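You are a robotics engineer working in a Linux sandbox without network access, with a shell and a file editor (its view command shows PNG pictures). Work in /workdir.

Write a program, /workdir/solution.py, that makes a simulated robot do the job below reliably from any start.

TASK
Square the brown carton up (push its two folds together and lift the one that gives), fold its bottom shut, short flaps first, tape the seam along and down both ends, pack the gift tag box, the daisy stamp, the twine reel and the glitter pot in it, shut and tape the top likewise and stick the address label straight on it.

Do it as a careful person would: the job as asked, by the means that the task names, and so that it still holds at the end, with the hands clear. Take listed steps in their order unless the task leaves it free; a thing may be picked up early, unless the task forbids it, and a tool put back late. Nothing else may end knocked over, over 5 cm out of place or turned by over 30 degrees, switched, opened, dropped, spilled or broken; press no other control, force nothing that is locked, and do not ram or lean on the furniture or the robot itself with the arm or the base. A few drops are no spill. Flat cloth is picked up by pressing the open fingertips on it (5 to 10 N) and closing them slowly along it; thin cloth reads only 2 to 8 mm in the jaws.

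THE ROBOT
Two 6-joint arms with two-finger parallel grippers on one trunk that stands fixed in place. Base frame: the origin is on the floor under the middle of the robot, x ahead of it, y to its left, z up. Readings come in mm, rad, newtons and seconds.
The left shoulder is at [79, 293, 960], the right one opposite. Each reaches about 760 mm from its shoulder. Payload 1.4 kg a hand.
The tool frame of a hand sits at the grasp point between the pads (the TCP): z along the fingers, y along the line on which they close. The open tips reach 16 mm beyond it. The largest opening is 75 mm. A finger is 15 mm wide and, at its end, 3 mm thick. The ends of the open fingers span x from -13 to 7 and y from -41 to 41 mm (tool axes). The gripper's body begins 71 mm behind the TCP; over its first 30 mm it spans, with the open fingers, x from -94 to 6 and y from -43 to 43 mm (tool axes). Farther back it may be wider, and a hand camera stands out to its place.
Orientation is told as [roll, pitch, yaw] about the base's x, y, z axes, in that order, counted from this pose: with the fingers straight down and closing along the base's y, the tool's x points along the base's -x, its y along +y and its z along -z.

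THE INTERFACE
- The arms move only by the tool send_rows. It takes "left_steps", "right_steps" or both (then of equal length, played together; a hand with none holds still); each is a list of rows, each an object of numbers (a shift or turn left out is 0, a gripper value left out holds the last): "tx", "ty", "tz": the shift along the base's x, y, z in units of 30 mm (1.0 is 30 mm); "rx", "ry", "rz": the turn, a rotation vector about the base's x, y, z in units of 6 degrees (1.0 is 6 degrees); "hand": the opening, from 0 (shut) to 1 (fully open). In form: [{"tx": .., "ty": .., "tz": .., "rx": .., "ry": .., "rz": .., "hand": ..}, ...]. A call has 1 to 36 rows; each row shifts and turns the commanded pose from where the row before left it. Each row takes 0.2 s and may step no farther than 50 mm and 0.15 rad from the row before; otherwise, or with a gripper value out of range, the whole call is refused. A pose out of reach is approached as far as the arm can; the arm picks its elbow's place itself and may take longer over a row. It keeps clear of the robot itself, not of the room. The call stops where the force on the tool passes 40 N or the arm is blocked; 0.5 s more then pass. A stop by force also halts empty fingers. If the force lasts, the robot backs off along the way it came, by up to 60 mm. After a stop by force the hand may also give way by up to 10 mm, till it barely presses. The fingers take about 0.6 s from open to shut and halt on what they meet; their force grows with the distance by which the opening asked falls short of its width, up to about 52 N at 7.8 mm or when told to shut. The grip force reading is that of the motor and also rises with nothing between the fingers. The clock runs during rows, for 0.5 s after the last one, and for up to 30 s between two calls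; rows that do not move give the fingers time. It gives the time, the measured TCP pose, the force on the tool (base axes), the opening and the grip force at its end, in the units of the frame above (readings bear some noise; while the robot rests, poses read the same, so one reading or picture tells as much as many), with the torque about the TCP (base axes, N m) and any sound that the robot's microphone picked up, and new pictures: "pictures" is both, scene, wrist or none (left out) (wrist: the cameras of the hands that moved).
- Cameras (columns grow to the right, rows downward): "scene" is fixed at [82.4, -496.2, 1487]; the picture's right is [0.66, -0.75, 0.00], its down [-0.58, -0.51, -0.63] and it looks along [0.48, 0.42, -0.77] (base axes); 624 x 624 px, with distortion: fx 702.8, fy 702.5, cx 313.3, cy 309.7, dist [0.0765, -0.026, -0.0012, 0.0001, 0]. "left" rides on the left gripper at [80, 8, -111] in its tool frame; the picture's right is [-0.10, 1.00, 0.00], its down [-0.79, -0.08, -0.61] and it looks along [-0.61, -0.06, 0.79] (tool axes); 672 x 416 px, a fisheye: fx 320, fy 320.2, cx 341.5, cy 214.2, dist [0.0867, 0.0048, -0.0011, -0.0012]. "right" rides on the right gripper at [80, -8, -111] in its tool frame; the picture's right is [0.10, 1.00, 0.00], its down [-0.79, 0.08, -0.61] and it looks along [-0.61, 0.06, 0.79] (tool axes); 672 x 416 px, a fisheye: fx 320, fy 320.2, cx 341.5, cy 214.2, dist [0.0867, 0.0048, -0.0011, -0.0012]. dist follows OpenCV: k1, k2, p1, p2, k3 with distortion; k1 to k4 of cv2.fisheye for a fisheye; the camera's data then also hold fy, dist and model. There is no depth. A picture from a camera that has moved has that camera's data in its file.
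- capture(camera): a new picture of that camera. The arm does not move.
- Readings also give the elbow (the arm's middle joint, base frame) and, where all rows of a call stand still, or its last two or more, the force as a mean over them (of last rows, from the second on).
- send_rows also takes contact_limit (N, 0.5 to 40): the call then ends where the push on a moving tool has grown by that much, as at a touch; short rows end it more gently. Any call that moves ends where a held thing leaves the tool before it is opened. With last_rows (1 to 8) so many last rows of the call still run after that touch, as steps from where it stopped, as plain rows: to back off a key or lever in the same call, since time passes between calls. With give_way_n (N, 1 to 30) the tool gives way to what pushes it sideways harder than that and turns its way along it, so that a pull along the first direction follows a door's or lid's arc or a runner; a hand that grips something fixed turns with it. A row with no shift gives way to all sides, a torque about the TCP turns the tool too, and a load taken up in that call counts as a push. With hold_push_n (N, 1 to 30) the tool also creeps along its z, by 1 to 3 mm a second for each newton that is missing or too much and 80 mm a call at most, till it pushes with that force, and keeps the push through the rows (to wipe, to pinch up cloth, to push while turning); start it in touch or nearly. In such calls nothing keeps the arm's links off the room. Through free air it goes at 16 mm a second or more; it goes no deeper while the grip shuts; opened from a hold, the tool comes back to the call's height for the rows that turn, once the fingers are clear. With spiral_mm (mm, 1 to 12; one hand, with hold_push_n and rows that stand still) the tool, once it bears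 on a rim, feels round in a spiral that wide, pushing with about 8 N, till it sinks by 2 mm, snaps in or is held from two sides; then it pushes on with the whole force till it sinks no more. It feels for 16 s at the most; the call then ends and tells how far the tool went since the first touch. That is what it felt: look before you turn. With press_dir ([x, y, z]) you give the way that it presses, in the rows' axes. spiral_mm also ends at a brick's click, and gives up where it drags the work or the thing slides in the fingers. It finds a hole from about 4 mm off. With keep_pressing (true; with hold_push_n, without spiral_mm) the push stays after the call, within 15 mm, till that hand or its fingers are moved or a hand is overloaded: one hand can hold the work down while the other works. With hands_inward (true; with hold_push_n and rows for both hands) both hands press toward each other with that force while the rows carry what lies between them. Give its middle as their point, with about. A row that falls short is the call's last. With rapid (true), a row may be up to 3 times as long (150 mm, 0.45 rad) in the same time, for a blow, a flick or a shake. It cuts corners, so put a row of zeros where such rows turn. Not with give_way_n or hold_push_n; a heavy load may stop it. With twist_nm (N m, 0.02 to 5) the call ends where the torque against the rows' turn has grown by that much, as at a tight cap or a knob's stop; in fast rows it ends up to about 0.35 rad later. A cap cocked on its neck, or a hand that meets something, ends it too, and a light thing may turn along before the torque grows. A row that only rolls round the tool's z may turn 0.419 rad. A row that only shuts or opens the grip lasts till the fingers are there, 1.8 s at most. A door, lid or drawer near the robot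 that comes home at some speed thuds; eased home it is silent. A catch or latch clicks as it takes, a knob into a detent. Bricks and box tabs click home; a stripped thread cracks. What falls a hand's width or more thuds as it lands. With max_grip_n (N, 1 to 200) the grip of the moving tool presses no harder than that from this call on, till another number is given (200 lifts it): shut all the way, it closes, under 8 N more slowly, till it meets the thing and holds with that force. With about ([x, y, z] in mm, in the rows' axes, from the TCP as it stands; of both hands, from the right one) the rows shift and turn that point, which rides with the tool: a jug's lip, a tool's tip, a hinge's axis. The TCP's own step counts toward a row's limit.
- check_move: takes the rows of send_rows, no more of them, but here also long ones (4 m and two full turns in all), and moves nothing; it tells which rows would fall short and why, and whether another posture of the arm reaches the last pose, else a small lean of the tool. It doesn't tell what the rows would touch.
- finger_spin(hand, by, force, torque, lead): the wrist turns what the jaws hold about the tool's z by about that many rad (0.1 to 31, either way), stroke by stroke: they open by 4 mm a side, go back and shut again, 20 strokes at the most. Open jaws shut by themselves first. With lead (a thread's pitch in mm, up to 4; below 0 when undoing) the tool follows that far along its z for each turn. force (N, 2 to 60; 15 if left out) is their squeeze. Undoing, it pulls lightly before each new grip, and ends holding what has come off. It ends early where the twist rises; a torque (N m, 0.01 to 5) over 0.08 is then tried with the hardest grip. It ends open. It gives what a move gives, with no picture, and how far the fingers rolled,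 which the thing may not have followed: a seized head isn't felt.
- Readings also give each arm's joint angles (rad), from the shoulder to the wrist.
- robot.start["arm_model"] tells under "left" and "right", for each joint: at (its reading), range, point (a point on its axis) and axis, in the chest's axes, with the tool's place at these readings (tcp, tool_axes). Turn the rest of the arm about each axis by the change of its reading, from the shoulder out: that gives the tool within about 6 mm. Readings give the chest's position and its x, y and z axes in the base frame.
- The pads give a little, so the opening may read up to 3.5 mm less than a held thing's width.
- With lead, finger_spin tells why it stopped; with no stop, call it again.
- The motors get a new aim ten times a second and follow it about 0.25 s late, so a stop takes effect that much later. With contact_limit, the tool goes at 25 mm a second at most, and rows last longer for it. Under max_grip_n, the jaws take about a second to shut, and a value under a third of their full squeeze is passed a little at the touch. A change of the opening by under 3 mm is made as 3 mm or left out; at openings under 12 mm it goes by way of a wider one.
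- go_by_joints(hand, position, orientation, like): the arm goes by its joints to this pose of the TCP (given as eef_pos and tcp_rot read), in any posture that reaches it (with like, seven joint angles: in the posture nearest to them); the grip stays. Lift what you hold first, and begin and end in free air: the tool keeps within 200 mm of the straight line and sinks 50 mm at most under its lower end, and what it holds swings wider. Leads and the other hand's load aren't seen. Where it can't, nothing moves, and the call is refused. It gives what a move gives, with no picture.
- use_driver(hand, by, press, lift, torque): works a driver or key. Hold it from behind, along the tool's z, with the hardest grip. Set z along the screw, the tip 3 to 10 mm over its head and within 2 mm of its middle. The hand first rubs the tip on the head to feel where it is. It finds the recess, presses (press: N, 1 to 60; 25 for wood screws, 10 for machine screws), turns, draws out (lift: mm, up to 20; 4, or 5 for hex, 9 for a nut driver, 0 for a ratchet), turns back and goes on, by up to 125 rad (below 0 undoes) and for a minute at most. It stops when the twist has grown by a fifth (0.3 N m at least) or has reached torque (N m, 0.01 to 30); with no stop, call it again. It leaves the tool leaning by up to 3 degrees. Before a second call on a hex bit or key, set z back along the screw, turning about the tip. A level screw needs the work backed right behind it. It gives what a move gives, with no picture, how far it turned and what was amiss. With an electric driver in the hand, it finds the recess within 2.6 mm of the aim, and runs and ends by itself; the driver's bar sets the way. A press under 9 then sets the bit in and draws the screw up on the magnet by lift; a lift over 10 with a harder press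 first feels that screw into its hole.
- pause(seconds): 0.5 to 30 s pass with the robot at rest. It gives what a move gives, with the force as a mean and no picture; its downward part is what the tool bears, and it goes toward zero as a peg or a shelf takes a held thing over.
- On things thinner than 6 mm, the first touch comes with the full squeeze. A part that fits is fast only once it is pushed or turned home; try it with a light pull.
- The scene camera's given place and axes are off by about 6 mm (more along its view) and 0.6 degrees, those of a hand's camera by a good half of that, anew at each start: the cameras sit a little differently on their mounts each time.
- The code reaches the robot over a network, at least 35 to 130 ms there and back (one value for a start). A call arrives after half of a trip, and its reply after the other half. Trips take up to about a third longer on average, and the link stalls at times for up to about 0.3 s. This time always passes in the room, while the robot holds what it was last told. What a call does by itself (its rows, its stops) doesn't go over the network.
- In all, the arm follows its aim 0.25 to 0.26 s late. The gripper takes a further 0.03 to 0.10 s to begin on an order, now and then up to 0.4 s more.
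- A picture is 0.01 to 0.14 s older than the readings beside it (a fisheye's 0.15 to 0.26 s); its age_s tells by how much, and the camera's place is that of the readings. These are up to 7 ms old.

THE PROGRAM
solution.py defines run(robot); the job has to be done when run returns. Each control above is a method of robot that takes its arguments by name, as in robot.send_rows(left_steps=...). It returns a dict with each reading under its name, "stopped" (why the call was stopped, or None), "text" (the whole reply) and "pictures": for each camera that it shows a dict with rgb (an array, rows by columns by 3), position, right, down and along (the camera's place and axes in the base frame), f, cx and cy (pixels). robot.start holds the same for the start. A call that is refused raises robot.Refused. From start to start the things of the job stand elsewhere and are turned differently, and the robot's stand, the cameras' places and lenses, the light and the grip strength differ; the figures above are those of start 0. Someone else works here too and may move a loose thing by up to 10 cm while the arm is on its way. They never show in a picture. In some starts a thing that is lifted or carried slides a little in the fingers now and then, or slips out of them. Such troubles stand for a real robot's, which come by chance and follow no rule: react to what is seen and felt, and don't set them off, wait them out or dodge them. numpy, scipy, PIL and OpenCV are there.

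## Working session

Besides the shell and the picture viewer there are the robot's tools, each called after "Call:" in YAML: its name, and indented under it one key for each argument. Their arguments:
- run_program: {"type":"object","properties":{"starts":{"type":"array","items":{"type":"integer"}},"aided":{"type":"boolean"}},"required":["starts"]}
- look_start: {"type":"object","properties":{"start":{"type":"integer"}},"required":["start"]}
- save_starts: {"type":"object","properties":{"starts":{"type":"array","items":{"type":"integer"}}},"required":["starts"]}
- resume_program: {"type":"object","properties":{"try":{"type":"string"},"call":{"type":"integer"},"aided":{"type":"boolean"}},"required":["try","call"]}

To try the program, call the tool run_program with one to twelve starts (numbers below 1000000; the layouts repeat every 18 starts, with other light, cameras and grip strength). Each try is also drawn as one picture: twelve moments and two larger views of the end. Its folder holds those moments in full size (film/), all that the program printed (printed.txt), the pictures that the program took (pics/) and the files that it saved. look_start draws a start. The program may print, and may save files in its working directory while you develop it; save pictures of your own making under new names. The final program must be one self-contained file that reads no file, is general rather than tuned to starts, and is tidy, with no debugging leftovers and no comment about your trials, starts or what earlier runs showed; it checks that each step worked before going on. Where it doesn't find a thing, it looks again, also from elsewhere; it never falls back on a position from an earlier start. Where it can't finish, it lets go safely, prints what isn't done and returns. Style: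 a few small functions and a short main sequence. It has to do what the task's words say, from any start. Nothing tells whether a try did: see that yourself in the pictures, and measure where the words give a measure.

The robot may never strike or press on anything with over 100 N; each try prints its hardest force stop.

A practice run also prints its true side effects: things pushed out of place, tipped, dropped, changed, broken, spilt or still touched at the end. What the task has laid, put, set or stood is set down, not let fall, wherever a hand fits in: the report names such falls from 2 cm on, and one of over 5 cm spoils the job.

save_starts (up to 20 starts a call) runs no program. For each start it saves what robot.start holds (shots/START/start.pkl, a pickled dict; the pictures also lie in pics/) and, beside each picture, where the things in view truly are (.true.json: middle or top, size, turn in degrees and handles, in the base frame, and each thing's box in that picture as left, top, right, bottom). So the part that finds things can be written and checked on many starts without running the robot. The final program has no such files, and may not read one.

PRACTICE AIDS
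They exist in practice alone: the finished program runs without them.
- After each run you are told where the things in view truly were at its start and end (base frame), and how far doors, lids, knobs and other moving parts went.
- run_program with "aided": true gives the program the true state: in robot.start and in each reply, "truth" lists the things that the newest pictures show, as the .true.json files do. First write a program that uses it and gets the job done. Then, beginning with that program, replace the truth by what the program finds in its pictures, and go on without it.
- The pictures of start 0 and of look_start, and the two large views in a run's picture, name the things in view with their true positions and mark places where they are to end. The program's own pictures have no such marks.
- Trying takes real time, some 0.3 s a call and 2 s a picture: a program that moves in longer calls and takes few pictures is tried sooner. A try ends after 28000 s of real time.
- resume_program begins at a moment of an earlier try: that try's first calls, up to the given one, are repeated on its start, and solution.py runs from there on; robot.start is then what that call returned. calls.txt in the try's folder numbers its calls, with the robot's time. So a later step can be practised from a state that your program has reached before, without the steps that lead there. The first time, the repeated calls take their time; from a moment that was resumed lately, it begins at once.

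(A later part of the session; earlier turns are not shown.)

```bash
cd /workdir; cat src/f_carton.py
```

```text
# ---------------------------------------------------------------- the carton

HALF = vec(78.5, 108.5, 51)
BOARD, FLAP, TOP = 3.5, 76.0, 53.0
PANELS = list(itertools.product(("short", "long"), (1, -1)))


class Carton:
    """The opened carton. Its frame sits in the middle: x across the seam, y along it, z to the end that is worked on."""

    def __init__(self, T, shear=0.0, folds=None):
        self.T, self.shear = T, shear
        self.folds = folds or {(kind, side, end): 0.0 for kind, side in PANELS for end in (1, -1)}

    def moved(self, T=None, shear=None):
        return Carton(self.T if T is None else T, self.shear if shear is None else shear, dict(self.folds))

    def wall(self, kind, side):
        """A wall's frame: x along it, y out of its outer face, z to the end that is worked on."""
        slant = turn(Z, self.shear)
        if kind == "short":
            return self.T @ pose(side * (HALF[1] - BOARD / 2) * Y, slant @ turn(Z, 90 - 90 * side))
        return self.T @ pose(slant @ X * side * (HALF[0] - BOARD / 2), turn(Z, -90 * side))

    def flap(self, kind, side, angle=None, end=1):
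        """A flap's frame: x along its crease, y out of its outer face, z to its free edge."""
        crease = pose((HALF[2] - 4 * (kind == "short")) * Z, turn(X, self.folds[kind, side, end] if angle is None else angle))
        return self.wall(kind, side) @ pose(R=turn(Y, 90 - 90 * end)) @ crease

    def blocks(self, but=()):
        parts = []
        for kind, side in PANELS:
            wide = HALF[0 if kind == "short" else 1]
            parts.append(block(self.wall(kind, side), (-wide, -2, -HALF[2]), (wide, 2, HALF[2] - 4)))
            parts += [block(self.flap(kind, side, end=end), (5 - wide, -2, 0), (wide - 5, 2, FLAP))
                      for end in (1, -1) if (kind, side, end) not in but]
        return parts


def lying(front, shear):
    """The carton on its side, given the place of the wall that lies on the mat."""
    return Carton(front @ pose(BOARD / 2 * Z, turn(Y, -90)) @ pose(turn(Z, shear) @ X * (HALF[0] - BOARD / 2)), shear)


def best(rig, arm, paths, things, opening, cost=0):
    """The mark and the path of the best of many paths for a hand at work."""
    marks = rate(arm, paths, rig.fixtures(*things), opening)
    merits = np.where(marks > 0, 100 + marks - cost, marks)
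    k = np.argmax(merits)
    note("choose", arm.side, (marks > 0).sum(), "of", len(marks), "mark", marks[k].round(1), "cost", np.round(100 + marks[k] - merits[k], 1), "along", paths[k, 1, :3, 2] * 100, "cam", paths[k, 1, :3, 0] * 100)
    return merits[k], paths[k]


def cheapest(costs, stiffness):
    """The total cost and the chain of neighbouring tool axes, one a step, that costs least."""
    totals, sources = costs[:, 0], []
    for cost in costs.T[1:]:
        ways = totals[NEIGHBOURS] + stiffness * TURNS
        sources.append(np.take_along_axis(NEIGHBOURS, ways.argmin(1)[:, None], 1)[:, 0])
        totals = ways.min(1) + cost
    chosen = [totals.argmin()]
    for source in reversed(sources):
        chosen.insert(0, source[chosen[0]])
    return totals.min(), chosen


def smoothest(rig, arm, poses, things, opening, costs, stiffness=1):
    """The merit and the path that takes at each step one of the poses (axes, step), keeping clear and turning little."""
    steps = np.arange(poses.shape[1])
    blocks = [[(T[k] if T.ndim > 2 else T, half) for T, half in rig.fixtures(*things)] for k in steps]
    marks = np.column_stack([rate(arm, poses[:, k:k + 1], blocks[k], opening) for k in steps])
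    costs = costs + np.where(marks > 0, 10 / (np.abs(marks) + 0.5), 100 - marks)
    for _ in range(25):
        total, chosen = cheapest(costs, stiffness)
        path = poses[chosen, steps]
        cuts = [k for k in steps[1:] if chosen[k] != chosen[k - 1]
                and rate(arm, slide(poses[chosen[k - 1], k], path[k], (0.3, 0.7))[None], blocks[k], opening) < 0.7 * marks[chosen, steps][k - 1:k + 1].min()]
        if not cuts or total > 100:
            break
        for k in cuts:
            costs[chosen[k - 1:k + 1], (k - 1, k)] += 2
    note("smooth", arm.side, _, round(total, 1), marks[chosen, steps], "along", path[[1, -3], :3, 2].ravel() * 100, "cam", path[-3, :3, 0] * 100)
    return 100 - total - 30 * len(cuts), path


def feasible(arm, merit, path):
    if merit <= 0:
        raise Trouble(f"the {arm.side} hand cannot get at its work")
    return path


def choose(rig, arm, paths, things, opening, cost=0):
    return feasible(arm, *best(rig, arm, paths, things, opening, cost))


def near(wanted, degrees):
    """The tool axes within an angle of the wanted ones, and how far off each is."""
    offs = np.degrees(np.linalg.norm(rotvec(ORIENTATIONS @ wanted.T), axis=1))
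    return np.concatenate([[wanted], ORIENTATIONS[offs < degrees]]), np.r_[0, offs[offs < degrees]]


def open_up(rig, front):
    """Pushes the two folds of the flat carton together and raises the one that gives."""
    left, right = rig.arms
    angles = vec(2, 2, 2, 2, 4, 12, 24, 35, 48, 62, 78, 97, 70, 45, 25)
    pushes = vec(0, 0, 4, 12, 24, 25, 22, 12, 6, 3, 2, 2, 0, 0, 0)
    late = np.interp(np.maximum.accumulate(angles), (47, 97), (0, 1))
    fronts = front @ pose(-60 * late[:, None] * Y)
    folds = (fronts @ pose((0, -105, BOARD), turn(X, -angles)) @ pose(-153.5 * Y))[:, :3, 3]
    tips = folds - np.r_[16, 14, np.full(11, 8), 20, 35][:, None] * front[:3, 1] + np.r_[45, np.interp(angles[1:], (2, 60), (-6, -10))][:, None] * Z
    stops = (fronts @ pose(vec([0, 118, 55], [0, 115, 5], *[[0, 109, 1 + 14 * (share > 0)] for share in late[2:]])))[:, :3, 3]
    leans = np.arange(-20, 61, 5.0)
    axes = front[:3, :3] @ turn(Y, -leans) @ facing((0, -0.17, -1), Y)
    plans = {right: choose(rig, right, tip_at(tips, axes[:, None]), [], 0, np.abs(leans) / 5)}
    axes, offs = near(front[:3, :3] @ facing((0.4, -0.45, -1), -X), 50)
    paths = tip_at(stops, turn(front[:3, 0], -18 * late) @ axes[:, None])
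    plans[left] = choose(rig, left, paths, lying(fronts, angles - 90).blocks(), 0, offs / 3)
    rig.grip({left: 0, right: 0})
    for arm in rig.arms:
        rig.travel(arm, plans[arm][0], [block(front, (-127, -255, 0), (127, 105, 8))])
    rig.move({arm: plans[arm][1] for arm in rig.arms}, speed=15, within=1.5)
    forces = {right: pushes[:, None] * (front[:3, :3] @ turn(X, -angles / 3) @ Y),
              left: -(0.9 * pushes[:, None] + 1) * front[:3, 1] - 7 * (late[:, None] == 0) * Z}
    rig.follow({left: [(plans[left][2], forces[left][2])]}, speed=5)
    for part, speed in ((slice(2, 5), 4), (slice(5, 8), 4), (slice(8, 9), 4), (slice(9, 12), 6), (slice(12, None), 15)):
        stopped = rig.follow({arm: list(zip(plans[arm][part], forces[arm][part])) for arm in rig.arms}, speed)
        state(rig, f"open {stopped and stopped[:50]}")
    rig.move({arm: pose(40 * Z - 25 * arm.sign * front[:3, 1]) @ plans[arm][-1] for arm in rig.arms})


def slide(start, goal, shares):
    return np.array([between(start, goal, share) for share in shares])


def stand_up(rig, carton, goal):
    """Takes the lying carton by its upper flap and rolls it upright over its far lower edge."""
    edge = pose((inv(carton.T) @ carton.flap("long", -1, end=-1) @ pose(FLAP * Z * (carton.folds["long", -1, -1] < 45)))[:3, 3])
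    tilts = vec(0, 0, 0, 12, 25, 38, 48, 58, 68, 79, 90, 90)
    start = carton.T @ edge @ pose(R=turn(Y, 90))
    stages = carton.moved(slide(start, goal @ edge, np.minimum(tilts / 75, 1)) @ pose(R=turn(Y, tilts - 90)) @ inv(edge))
    paths, costs = [], []
    for first, last, along, yaw, roll in itertools.product((-15, -25, -35, -45), (-10, 0, 10), (-40, 0, 40), range(-50, 51, 10), (0, 180)):
        flaps = stages.flap("long", 1, first + (last - first) * tilts / 90)
        flaps[:3] = pose(vec([-45, 0, 8], [-10, 0, -0.5 * abs(first)], [0, 0, 0]) @ start[:3, :3].T) @ flaps[:3]
        flaps[-1] = flaps[-1] @ pose((0, 0, 65))
        paths.append(flaps @ pose((along, 0, 42), turn(Y, yaw) @ turn(X, 180) @ turn(Z, roll)))
        costs.append((abs(first) + abs(last) + abs(along) / 2 + abs(yaw) / 2) / 12)
    options = {arm: best(rig, arm, np.array(paths), stages.blocks(but=[("long", 1, 1)]), np.r_[0.8, 0.8, np.zeros(8), 0.6, 0.6], np.array(costs)) for arm in rig.arms}
    arm = max(options, key=lambda arm: options[arm][0])
    plan = feasible(arm, *options[arm])
    rig.rest(rig.other(arm), carton.blocks())
    rig.grip({arm: 0.8})
    rig.travel(arm, plan[0], carton.blocks(), within=2)
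    rig.follow({arm: plan[1:3]}, speed=10)
    rig.grip({arm: 0}, rows=5)
    snap(rig, "pinched")
    rig.follow({arm: [*plan[3:7], *[(T, -1.5 * Z) for T in plan[7:-1]], plan[-2]]}, speed=12)
    rig.grip({arm: 0.6})
    rig.move({arm: plan[-1]}, speed=15)
    carton.T = goal


def lifted(T):
    return pose(40 * Z) @ T @ pose(-20 * Z)


def pinches(rig, arm, stages, kind, side, things=()):
    """A way to take an upright flap from above and to keep hold of it through the carton's stages, and to let go."""
    paths, costs = [], []
    middle = 0 if kind == "short" else side * arm.sign * 55
    for bend, height, along, yaw, roll in itertools.product((0, -7, -14), (52, 62), (-30, -15, 0, 15, 30), range(-50, 51, 10), (0, 180)):
        grips = stages.flap(kind, side, bend * np.clip(stages.shear / 40, 0, 1)) @ pose((middle + along, 0, height), turn(Y, yaw) @ turn(X, 180) @ turn(Z, roll))
        grips[[0, -1]] = lifted(grips[[0, -1]])
        paths.append(grips)
        costs.append((abs(along) + abs(yaw) / 2 - 2 * bend + height) / 12)
    return choose(rig, arm, np.array(paths), [*stages.blocks(but=[(kind, side, 1)]), *things], np.r_[0.5, 0.5, np.zeros(len(grips) - 4), 0.5, 0.5], np.array(costs))


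def pinch(rig, carton, plans, opening=0.5):
    """Takes hold of flaps as the first two poses of each hand's plan tell."""
    rig.grip({arm: opening for arm in plans})
    for arm, plan in plans.items():
        rig.travel(arm, plan[0], carton.blocks(), within=2)
    rig.follow({arm: plan[1:2] for arm, plan in plans.items()}, speed=12)
    rig.grip({arm: 0 for arm in plans}, rows=5)


def let_go(rig, arm, opening=0.5):
    rig.follow({arm: [arm.goal]})
    rig.grip({arm: opening})
    rig.move({arm: lifted(arm.goal)}, speed=15, within=4)


def square(rig, carton, spot, over=57):
    """Takes both short flaps, bends the carton past square so that it stays square, and sets it on the spot."""
    shears = np.r_[[carton.shear] * 2, np.linspace(carton.shear, over, 7), over / 2, 0, 0, 0]
    places = slide(carton.T @ pose(R=turn(Z, carton.shear / 2)), spot, np.r_[0, 0, 0, 0.4, 0.8, np.ones(8)]) @ pose(R=turn(Z, -shears / 2))
    places[:, 2, 3] += np.r_[0, 0, np.full(9, 10), -3, -3]
    stages = carton.moved(places, shears)
    plans = {arm: pinches(rig, arm, stages, "short", -arm.sign) for arm in rig.arms}
    pinch(rig, carton, plans)
    rig.follow({arm: plan[2:9] for arm, plan in plans.items()}, speed=12)
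    snap(rig, "over")
    rig.follow({arm: plan[9:-1] for arm, plan in plans.items()}, speed=12)
    carton.T, carton.shear = spot, 0.0


def hold_flap(rig, arm, carton, kind, side, spot=None):
    """Pinches an upright flap, to hold the carton by. Returns the way on which the hand can draw it to a spot."""
    stages = carton.moved(slide(carton.T, carton.T if spot is None else spot, (0, 0, 0.25, 0.5, 0.75, 1, 1)))
    plan = pinches(rig, arm, stages, kind, side)
    pinch(rig, carton, {arm: plan})
    return plan[2:-1]


def sweep(rig, arm, carton, kind, side, angles, things, radius=58):
    """The best way for shut fingers to come to a flap, to sweep it through these angles and to draw back."""
    frames, options = carton.flap(kind, side, angles), []
    stages = carton.moved()
    stages.folds[kind, side, 1] = angles + (2 if kind == "short" else 6)
    for along in (0, -20, 20) if kind == "short" else (0,):
        points = (frames @ pose(vec([along, 20, radius + 15], *[[along, 2, radius]] * (len(angles) - 2), [along, 22, radius])))[:, :3, 3]
        poses, slopes = touch(points, frames[:, :3, 1], DOWNWARD[:, None])
        rises = -DOWNWARD[..., 2] @ frames[:, :3, 2].T
        poses[..., :3, 3] += (np.maximum(-slopes, 0) * (FLAP - radius) / np.maximum(rises, 0.3))[..., None] * frames[:, :3, 1]
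        costs = abs(along) / 100 + 12 * np.maximum(np.interp(angles, (40, 80), (0.25, 0.1)) - slopes, 0)
        options.append(smoothest(rig, arm, poses, stages.blocks() + things, 0, costs))
    return feasible(arm, *max(options, key=lambda option: option[0]))


def fold_short(rig, arm, carton, side, press):
    """Sweeps a short flap down into the carton and lets its crease set, while the other hand holds the carton."""
    angles = np.r_[0, np.linspace(0, 150, 10), 112, 90]
    plan, other = sweep(rig, arm, carton, "short", side, angles, arm_blocks(rig.other(arm))), rig.other(arm)
    rig.grip({arm: 0})
    rig.travel(arm, plan[0], carton.blocks(), within=2)
    pushes = -carton.flap("short", side, angles)[:, :3, 1] * np.interp(angles, (0, 15, 90), (0, 3.5, 4.5))[:, None]
    backing = 2 * carton.wall("short", side)[:3, 1] - pushes * (1, 1, 0) - press * Z
    rig.work({arm: list(zip(plan, pushes))[1:-2], other: [(other.goal, push) for push in backing[1:-2]]})
    rig.take(rig.robot.pause(seconds=5))
    snap(rig, "folded")
    rig.follow({arm: plan[-2:], other: [other.goal] * 2}, speed=12)
    carton.folds["short", side, 1] = 88


def fold_long(rig, carton, side):
    """Pinches a long flap by one of its corners, bends it down and lets its crease set."""
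    angles, folded = vec(0, 0, 0, 20, 40, 60, 74, 60, 46, 46, 46), carton.moved()
    folded.folds["long", side, 1] = angles
    paths, costs = [], []
    for end, yaw, roll in itertools.product((1, -1), range(30, 91, 10), (0, 180)):
        grip = pose((end * 92, 0, 63), turn(Y, end * yaw) @ turn(X, 180) @ turn(Z, roll))
        paths.append(carton.flap("long", side, angles) @ grip @ pose(-np.r_[45, np.zeros(9), 45][:, None] * Z))
        costs.append(abs(yaw - 70) / 20)
    openings = np.r_[0.45, 0.45, np.zeros(7), 0.35, 0.35]
    options = {arm: best(rig, arm, np.array(paths), folded.blocks(but=[("long", side, 1)]), openings, np.array(costs)) for arm in rig.arms}
    arm = max(options, key=lambda arm: options[arm][0])
    plan = feasible(arm, *options[arm])
    rig.rest(rig.other(arm), carton.blocks())
    pinch(rig, carton, {arm: plan}, 0.45)
    grip = inv(carton.flap("long", side, 0)) @ plan[1]
    arm.point = apply(inv(grip), (0, 0, 0))
    for angle in (0, 20, 40, 60, 80):
        rig.follow({arm: [(carton.flap("long", side, angle) @ grip, -6 * Z)]}, speed=12)
        brief(rig, arm.lag()[0])
    rig.take(rig.robot.pause(seconds=6))
    snap(rig, "folded")
    rig.follow({arm: [(plan[-4], -4 * Z), plan[-3]]}, speed=12)
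    arm.point = TIP
    rig.grip({arm: 0.35})
    rig.move({arm: plan[-1]}, speed=12, within=6)
    carton.folds["long", side, 1] = 46


def fold_end(rig, carton, spot):
    """Folds the four upper flaps, the short ones first, and leaves the carton on the spot. The right hand holds its short flap."""
    left, right = rig.arms
    fold_short(rig, left, carton, 1, 12)
    locate(rig, carton)
    way = hold_flap(rig, left, carton, "long", 1, spot)
    let_go(rig, right)
    fold_short(rig, right, carton, -1, 10)
    rig.rest(right, carton.blocks())
    rig.follow({left: way}, speed=12)
    let_go(rig, left)
    carton.T = spot
    locate(rig, carton)


def weakness(arm, T, press):
    """By how many newtons a hand in these poses falls short of pressing down so hard."""
    return np.maximum(press - arm.strength(arm.joints(T)[0], -Z), 0)


def press_top(rig, arm, carton, places, press, things):
    """Presses shut fingertips on the taped top, at one of the places (x, y, cost) where they are clear of these things."""
    axes = ORIENTATIONS[touch(Z, Z, ORIENTATIONS)[1] > 0.3]
    points = places[:, None, None] * (1, 1, 0) + (TOP + vec(35, 0))[:, None] * Z
    paths = touch(apply(carton.T, points), Z, axes[:, None])[0].reshape(-1, 2, 4, 4)
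    plan = choose(rig, arm, paths, things + carton.blocks(), 0, np.repeat(places[:, 2], len(axes)) + weakness(arm, paths[:, -1], press))
    note("press at", apply(inv(carton.T) @ plan[1], TIP), weakness(arm, plan[1], press))
    rig.grip({arm: 0})
    rig.travel(arm, plan[0], carton.blocks(), within=2)
    rig.work({arm: [(plan[1], -5 * Z), (plan[1], -press * Z)]})


def lift_off(rig, arm, carton):
    rig.follow({arm: [arm.goal, pose(45 * Z) @ arm.goal]}, speed=15)
    rig.rest(arm, carton.blocks())


def tip_over(rig, carton, spot):
    """Takes the carton between two fingertips and tips it on to its right side. The right hand lets it down and slips out."""
    left, right = rig.arms
    tilts = vec(0, 0, 0, 0, 10, 20, 30, 40, 50, 60, 70, 76, 82, 87, 90, 90)
    frames = slide(carton.T, spot, np.minimum(tilts / 60, 1)) @ pose(R=turn(Y, -tilts))
    frames[:, 2, 3] = TABLE + (HALF[2] + FLAP) * np.cos(np.radians(tilts)) + HALF[0] * np.sin(np.radians(tilts))
    stages, normals = carton.moved(frames), frames[:, :3, 0]
    outs, squeezes = HALF[0] + np.r_[30, 6, np.zeros(13), 30], np.r_[0, 0, 0, np.full(7, 6), 5, 4, 4, 4, 4, 0]
    points = frames[:, :3, 3] + 18 * frames[:, :3, 2]
    poses, slopes = touch(points + outs[:, None] * normals, normals, DOWNWARD[:, None])
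    plans = {left: feasible(left, *smoothest(rig, left, poses, stages.blocks(), 0, 10 * np.maximum(0.2 - slopes, 0), 3))}
    tips = points - (outs + 3)[:, None] * normals
    tips[-5:] = (frames[-5:] @ pose((-HALF[0], 0, TOP)))[:, :3, 3] + vec(32, 30, 12, -15, -40)[:, None] * spot[:3, 0]
    tips[-5:, 2] = TABLE + vec(24, 7, 6, 6, 15)
    paths, costs = [], []
    for first, least, yaw, side in itertools.product((10, 20, 30), (8, 13, 18), range(-50, 51, 10), (1, -1)):
        dips = np.interp(tilts, (20, 60, 70, 76, 82), (first, least, least, 22, 32))
        paths.append(tip_at(tips, slide(carton.T, spot, np.minimum(tilts / 60, 1))[:, :3, :3] @ turn(Z, yaw) @ turn(Y, dips) @ facing(X, side * Y)))
        costs.append(abs(yaw) / 15 + first / 20 + least / 2)
    plans[right] = choose(rig, right, np.array(paths), carton.moved(np.concatenate([frames[:9], pose(999 * Z) @ frames[9:]])).blocks(), 0, np.array(costs))
    rig.grip({left: 0, right: 0})
    for arm, plan in plans.items():
        rig.travel(arm, plan[0], carton.blocks(), within=2)
    rig.move({arm: plan[1] for arm, plan in plans.items()}, speed=12, within=2)
    forces = {left: -squeezes[:, None] * normals, right: (squeezes * np.interp(tilts, (70, 82), (1, 0)))[:, None] * normals}
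    for k in range(2, len(tilts)):
        rig.follow({arm: [(plan[k], forces[arm][k])] for arm, plan in plans.items()}, speed=10)
        snap(rig, f"tip{tilts[k]}")
        note(*[arm.lag()[0] for arm in rig.arms])
    carton.T = frames[-1] @ pose(R=turn(X, 180))
    carton.folds = {(kind, side, -end): angle for (kind, side, end), angle in carton.folds.items()}
```

```bash
cd /workdir; cat src/g_gun.py src/h_pack.py
```

```text
# ---------------------------------------------------------------- the tape gun

ROLLER, ROLL = vec(142, -48, 0), vec(37, 12, 0)
GUN = vec(*[[x, -16, 0, 19] for x in range(-140, -20, 25)], *[[37 + 28 * np.cos(a), 12 + 28 * np.sin(a), 0, 32] for a in np.arange(7) * 0.9],
          [100, 0, 0, 27], [120, -30, 14, 14], [120, -30, -14, 14], [142, -48, 14, 13], [142, -48, -14, 13])


def gun_blocks(T):
    return [block(T, (-153, -27, -29), (-20, -5, 16)), block(T @ pose(ROLL), (-52, -45, -29), (52, 52, 29)), block(T, (80, -60, -29), (154, 30, 27))]


def gun_grip(at, lean, side):
    """The hand's pose on the handle, in the gun's frame: leaning toward the roll, the camera on the roll's side or not."""
    return pose((at, -16, -6), facing(turn(Y, -lean) @ -Z, side * X))


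WORK_GRIP = gun_grip(-42, 0, 1)


def gun_on_seam(y, z, degrees):
    """The gun's pose in the carton's frame, with its roller at y, z and its nose pointing at an angle from the seam."""
    nose = turn(X, degrees) @ Y
    R = np.column_stack([nose, np.cross(nose, X), -X])
    return pose(vec(0, y, z) - R @ ROLLER, R)


def hold_gun(arm, grip, weight=4.0):
    """Tells the arm that it holds the gun by this grip."""
    arm.held = np.column_stack([apply(inv(grip), GUN[:, :3]), GUN[:, 3]])
    arm.weight, arm.weight_at, arm.point = weight, apply(inv(grip), (25, 0, 0)), apply(inv(grip), ROLLER)


def hold_nothing(arm):
    arm.held, arm.weight, arm.point = np.zeros((0, 4)), 0.0, TIP


def plan_regrasp(rig, place):
    """A first grip on the lying gun and a place to lay it down in, from which the hand can take it the other way round."""
    arm, options = rig.right, []
    handle = pose((-70, -16, 0))
    swings = [(turned, shift) for turned in range(0, 111, 15) for shift in itertools.product((-60, -30, 0, 30), (-40, 0, 40, 80))]
    places = np.array([pose(vec(*shift, 0) @ rig.mat[:3, :3].T) @ place @ handle @ pose(R=turn(Z, turned)) @ inv(handle) for turned, shift in swings])
    costs = vec(*[turned / 15 + np.hypot(*shift) / 20 for turned, shift in swings])
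    bodies = places[:, None] @ pose(GUN[:, :3])
    things = [part for name, group in rig.room.items() if name not in ("table", "gun") for part in group]
    free = ((distances(bodies[..., :3, 3], things) - GUN[:, 3]).min(1) > 15) & ((inv(rig.mat) @ bodies)[:, 5:, 0, 3].min(1) > TABLE_EDGE + 20)
    free &= (inv(rig.mat) @ bodies)[..., 1, 3].max(1) < -MAT[1] + 20
    ups = pose(vec(0, 60)[:, None] * Z)
    things += rig.room["table"]
    second = np.where(free, rate(arm, ups @ (places @ WORK_GRIP)[:, None], things, 0.7), -99)
    for at, lean in itertools.product((-70, -95, -120), (0, 15, 30, 45)):
        grip = gun_grip(at, lean, -1)
        paths = ups @ (np.stack(np.broadcast_arrays(place, places), 1) @ grip)[:, :, None]
        marks = np.minimum(rate(arm, paths.reshape(-1, 4, 4, 4), things + [gun_blocks(np.repeat(paths[:, :, 0] @ inv(grip), 2, 1))[1]][:0], 0.7), second)
        merits = np.where(marks > 0, 100 + np.minimum(marks, 6) - costs + at / 10, marks)
        options.append((merits.max(), (grip, places[merits.argmax()])))
    note("regrasp", [round(o[0]) for o in options])
    return feasible(arm, *max(options, key=lambda option: option[0]))


def lift_gun(rig, place, grip, things):
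    arm = rig.right
    rig.grip({arm: 0.7})
    rig.travel(arm, pose(60 * Z) @ place @ grip, things)
    rig.move({arm: place @ grip}, speed=15, within=1.5)
    rig.grip({arm: 0}, rows=6)
    hold_gun(arm, grip)
    rig.room["gun"] = []
    rig.move({arm: pose(30 * Z) @ place @ grip}, speed=10)


def lay_gun(rig, place, grip, things):
    arm = rig.right
    rig.travel(arm, pose(30 * Z) @ place @ grip, things, speed=25)
    rig.move({arm: place @ grip}, speed=6)
    hold_nothing(arm)
    let_go(rig, arm, 0.7)
    rig.room["gun"] = gun_blocks(place)


def back_wall(rig, carton):
    """Sets the left hand's open fingertips against the left end."""
    arm, leans = rig.left, np.arange(50, 96, 5.0)
    axes = carton.T[:3, :3] @ np.concatenate([turn(X, -leans) @ facing(-Z, side * Y) for side in (1, -1)])
    paths = touch(apply(carton.T, [(0, HALF[1] + out, TOP - 22) for out in (25, 1)]), carton.T[:3, 1], axes[:, None])[0]
    plan = choose(rig, arm, paths, carton.blocks() + arm_blocks(rig.right), 1, np.tile(np.abs(leans - 80) / 4, 2))
    rig.grip({arm: 1})
    rig.travel(arm, plan[0], carton.blocks(), within=3)
    rig.move({arm: plan[1]}, speed=10, within=2)


def hold_seam(rig, carton):
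    """Closes both long flaps with the left hand's fingers, drawing them together toward the seam."""
    arm = rig.left
    lean, y = vec(*itertools.product(range(10, 61, 5), (50, 75))).T
    axes = carton.T[:3, :3] @ turn(X, -lean) @ facing(-Z, Y)
    paths = touch(apply(carton.T, y[:, None, None] * Y + (TOP + vec(72, 35, 15, 0))[:, None] * Z), Z, axes[:, None])[0]
    shut = carton.moved()
    shut.folds["long", 1, 1] = shut.folds["long", -1, 1] = 90
    plan = choose(rig, arm, paths, shut.blocks() + arm_blocks(rig.right), 1, weakness(arm, paths[:, -1], 14) + y / 25)
    rig.travel(arm, plan[0], carton.blocks(), within=2)
    for T, press, opening in zip([*plan[1:], plan[-1]], (2, 5, 7, 11), (1, 0.7, 0.4, 0.3)):
        arm.opening = opening
        rig.work({arm: [(T, -press * Z)]}, most=3)
    carton.folds = shut.folds


def steady(rig, carton, stops, press):
    """Presses the left hand's fingertips on the taped top, clear of the gun's further way."""
    guns = carton.T @ np.array([gun_on_seam(*stop[:3]) for stop in stops[::2]])
    things = [part for T in guns for part in gun_blocks(T) + arm_blocks(rig.right, T @ WORK_GRIP, 0.3)]
    press_top(rig, rig.left, carton, vec(*[(x, y, x / 9) for x in (0, 20, 40, 60) for y in (-60, -30, 0, 30, 60)]), press, things)


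def roll(rig, carton, stops, backing=0.0, press=0.0, speed=6):
    """Takes the roller through stops (y, z, the nose's angle, push along y, push along z). The left hand may back the carton and press on it."""
    left, right = rig.arms
    pushes = vec(*[(0, *stop[3:]) for stop in stops]) @ carton.T[:3, :3].T
    paths = {right: [(carton.T @ gun_on_seam(*stop[:3]) @ WORK_GRIP, push) for stop, push in zip(stops, pushes)]}
    if backing:
        paths[left] = [(left.goal, -backing * push * (1, 1, 0) - press * Z) for push in pushes]
    return rig.work(paths, speed, within=4, most=3, log=lambda: gunlog(rig, f"{right.push}", WORK_GRIP))


def tape(rig, carton):
    """Runs the gun up the right end, along the seam and down the left end, and cuts the tape there."""
    left, right = rig.arms
    end, top, low = HALF[1] + 12, TOP + 11, TOP - 48
    rig.travel(right, carton.T @ gun_on_seam(-end - 45, low, 268) @ WORK_GRIP, carton.blocks(), speed=25)
    back_wall(rig, carton)
    rig.move({right: carton.T @ gun_on_seam(-end - 10, low, 268) @ WORK_GRIP}, speed=10, within=2)
    roll(rig, carton, [(-end, low, 268, 0, 0), (-end, low, 268, 7, 0), (-end, TOP - 16, 264, 7, 0), (-end, TOP - 14, 264, 0, 0)], 1)
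    snap(rig, "wall")
    rig.move({left: pose(25 * carton.T[:3, 1]) @ left.goal}, speed=15)
    locate(rig, carton)
    hold_seam(rig, carton)
    roll(rig, carton, [(-end - 2, TOP + 5, 260, 0, 0), (-end + 8, top + 3, 258, 0, 0), (-98, top, 256, 0, -3), (-95, top, 256, 0, -11)])
    snap(rig, "corner")
    lift_off(rig, left, carton)
    roll(rig, carton, [(y, top, 243 - y / 8, 0.5, -11) for y in (-55, -10, 35, 80)], speed=10)
    snap(rig, "along")
    stops = [(80, top, 233, 0, -11), (96, top, 230, 0.5, -9), (104, top, 229, 0.5, -2), (end + 3, top - 3, 228, 0.5, 0), (end + 4, TOP - 14, 226, 0, -0.5),
             (end, TOP - 16, 225, -6, 0), (end, low, 224, -6, -0.5), (end, low, 240, -5, 0), (end, low, 255, -3, 0), (end + 30, low + 10, 255, 0, 0)]
    steady(rig, carton, stops, 25)
    snap(rig, "steady")
    roll(rig, carton, stops[1:5])
    roll(rig, carton, stops[5:7], 0.5, 25)
    snap(rig, "down")
    roll(rig, carton, stops[7:], 0.5, 25)
    snap(rig, "cut")
    lift_off(rig, left, carton)


# ---------------------------------------------------------------- the goods

# Name: length, width, height, whether it is round, and its place on the carton's floor.
GOODS = {"gift tag box": (70, 45, 28, False, (41, 26)), "daisy stamp": (50, 36, 25, False, (-17, 34)),
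         "twine reel": (44, 44, 34, True, (-16, -35)), "glitter pot": (40, 40, 34, True, (40, -37))}
PAD, FLOOR = vec(-3, 0, 7), -45.5


def item_block(name, T):
    length, width, height, is_round, _ = GOODS[name]
    half = vec(length, width) / 2 * (0.9 if is_round else 1)
    return block(T, (*-half, 0), (*half, height))


def item_grip(name, lean):
    """The hand's pose on a thing, in the thing's frame, leaning so that the camera rises."""
    R = turn(Y, lean) @ DOWN
    return pose((GOODS[name][2] - 8) * Z - R @ PAD, R)


def plan_stowing(rig, arm, carton, name, things):
    """How to lean the hand on a thing, and its way down into the carton, which is hardly longer than the hand."""
    _, width, _, _, (x, y) = GOODS[name]
    options = vec(*itertools.product(range(5, 31, 5), (90, -90), (-10, -5, 0, 5, 10), range(-4, 21, 4), (4, 8, 12)))
    lean, side, yaw, tilt, drop = options.T[..., None]
    shares, heights = vec(0, 0.4, 1, 1, 1), vec(160, 110, 70, 35, 0) + drop + width / 2 * np.abs(np.sin(np.radians(tilt)))
    places = pose(vec(0, y, FLOOR) + x * shares[:, None] * X + heights[..., None] * Z, turn(Y, -tilt * shares - 8 * (1 - shares)) @ turn(Z, side + yaw))
    paths = carton.T @ places @ item_grip(name, lean)
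    marks = rate(arm, paths, rig.around(arm, *carton.blocks(), *things), (width + 4) / 75, touching=False)
    k = np.argmax(np.where(marks > 0, marks - drop[:, 0] / 12, marks - 9))
    note("stow", name, options[k], marks[k].round(1))
    return lean[k, 0], feasible(arm, marks[k] + 2, paths[k])


def grips_on(name, place, lean):
    """All ways down to a grip on a thing that stands in this place."""
    grips = place @ pose(R=turn(Z, np.arange(0, 360, 15 if GOODS[name][3] else 180))) @ item_grip(name, np.reshape(lean, (-1, 1)))
    return pose(vec(50, 0)[:, None] * Z) @ grips.reshape(-1, 1, 4, 4)


def pick(rig, arm, name, place, plan, things):
    width = GOODS[name][1]
    rig.grip({arm: (width + 24) / 75})
    rig.travel(arm, plan[0], [*things, item_block(name, place)], within=2)
    snap(rig, "above", arm)
    rig.move({arm: plan[1]}, speed=12, within=1.5)
    rig.grip({arm: 0}, rows=7, max_grip_n=20)
    note("width", arm.width, truth_goods(rig).get(name)[:3, 3] - apply(arm.now(), PAD))
    arm.held = vec([*PAD[:2], 14, 30])
    rig.move({arm: plan[0]}, speed=12)


def put(rig, arm, name, way, things):
    rig.travel(arm, way[0], things, speed=30, within=2)
    for T in way[1:]:
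        rig.move({arm: T}, speed=10, within=2)
    snap(rig, "down")
    note(things_of(rig, name))
    hold_nothing(arm)
    rig.grip({arm: (GOODS[name][1] + 7) / 75}, max_grip_n=200)
    note(things_of(rig, name))
    rig.follow({arm: way[-2::-1]}, speed=12)


def pass_on(rig, name, place, lean, things):
    """The left hand sets a thing down where the right one can take it with this lean. Returns that place."""
    left, right = rig.arms
    opening, leans = (GOODS[name][1] + 24) / 75, vec(-30, -15, 0, 15)
    spots = [rig.mat @ flat_pose(x, y, yaw, 0) for x in (-190, -160, -130, -100) for y in (100, 130, 160, 190) for yaw in range(0, 360, 30)]
    room = [part for group in rig.room.values() for part in group] + list(things)
    takes = np.array([grips_on(name, spot, lean)[0] for spot in spots])
    second = rate(right, takes, room, opening).reshape(-1, 2, 6).max(1).repeat(2, 0).ravel()
    firsts = grips_on(name, place, leans).reshape(len(leans), -1, 2, 4, 4)
    first = rate(left, firsts.reshape(-1, 2, 4, 4), room, opening).reshape(len(leans), -1)
    lays = pose(vec(50, 2)[:, None] * Z) @ (np.array(spots) @ item_grip(name, leans[:, None]))[:, :, None]
    marks = np.minimum(np.minimum(rate(left, lays.reshape(-1, 2, 4, 4), room, opening).reshape(len(leans), -1), second), first.max(1)[:, None])
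    i, j = np.unravel_index(marks.argmax(), marks.shape)
    note("pass", leans[i], marks[i, j].round(1), spots[j][:2, 3], heading(spots[j]).round())
    pick(rig, left, name, place, feasible(left, marks[i, j], firsts[i, first[i].argmax()]), things)
    put(rig, left, name, lays[i, j], things)
    rig.rest(left, things)
    return spots[j]


def pack(rig, arm, carton, name, places, packed):
    _, width, _, _, slot = GOODS[name]
    place = places.pop(name)
    rig.room["goods"] = [item_block(*item) for item in places.items()]
    lean, way = plan_stowing(rig, arm, carton, name, [item_block(*item) for item in packed.items()])
    if arm is rig.right:
        rig.rest(arm, carton.blocks())
        place = pass_on(rig, name, place, lean, carton.blocks())
    pick(rig, arm, name, place, choose(rig, arm, grips_on(name, place, lean), carton.blocks(), (width + 24) / 75), carton.blocks())
    put(rig, arm, name, way, carton.blocks())
    packed[name] = carton.T @ pose((*slot, FLOOR), turn(Z, 90))
```

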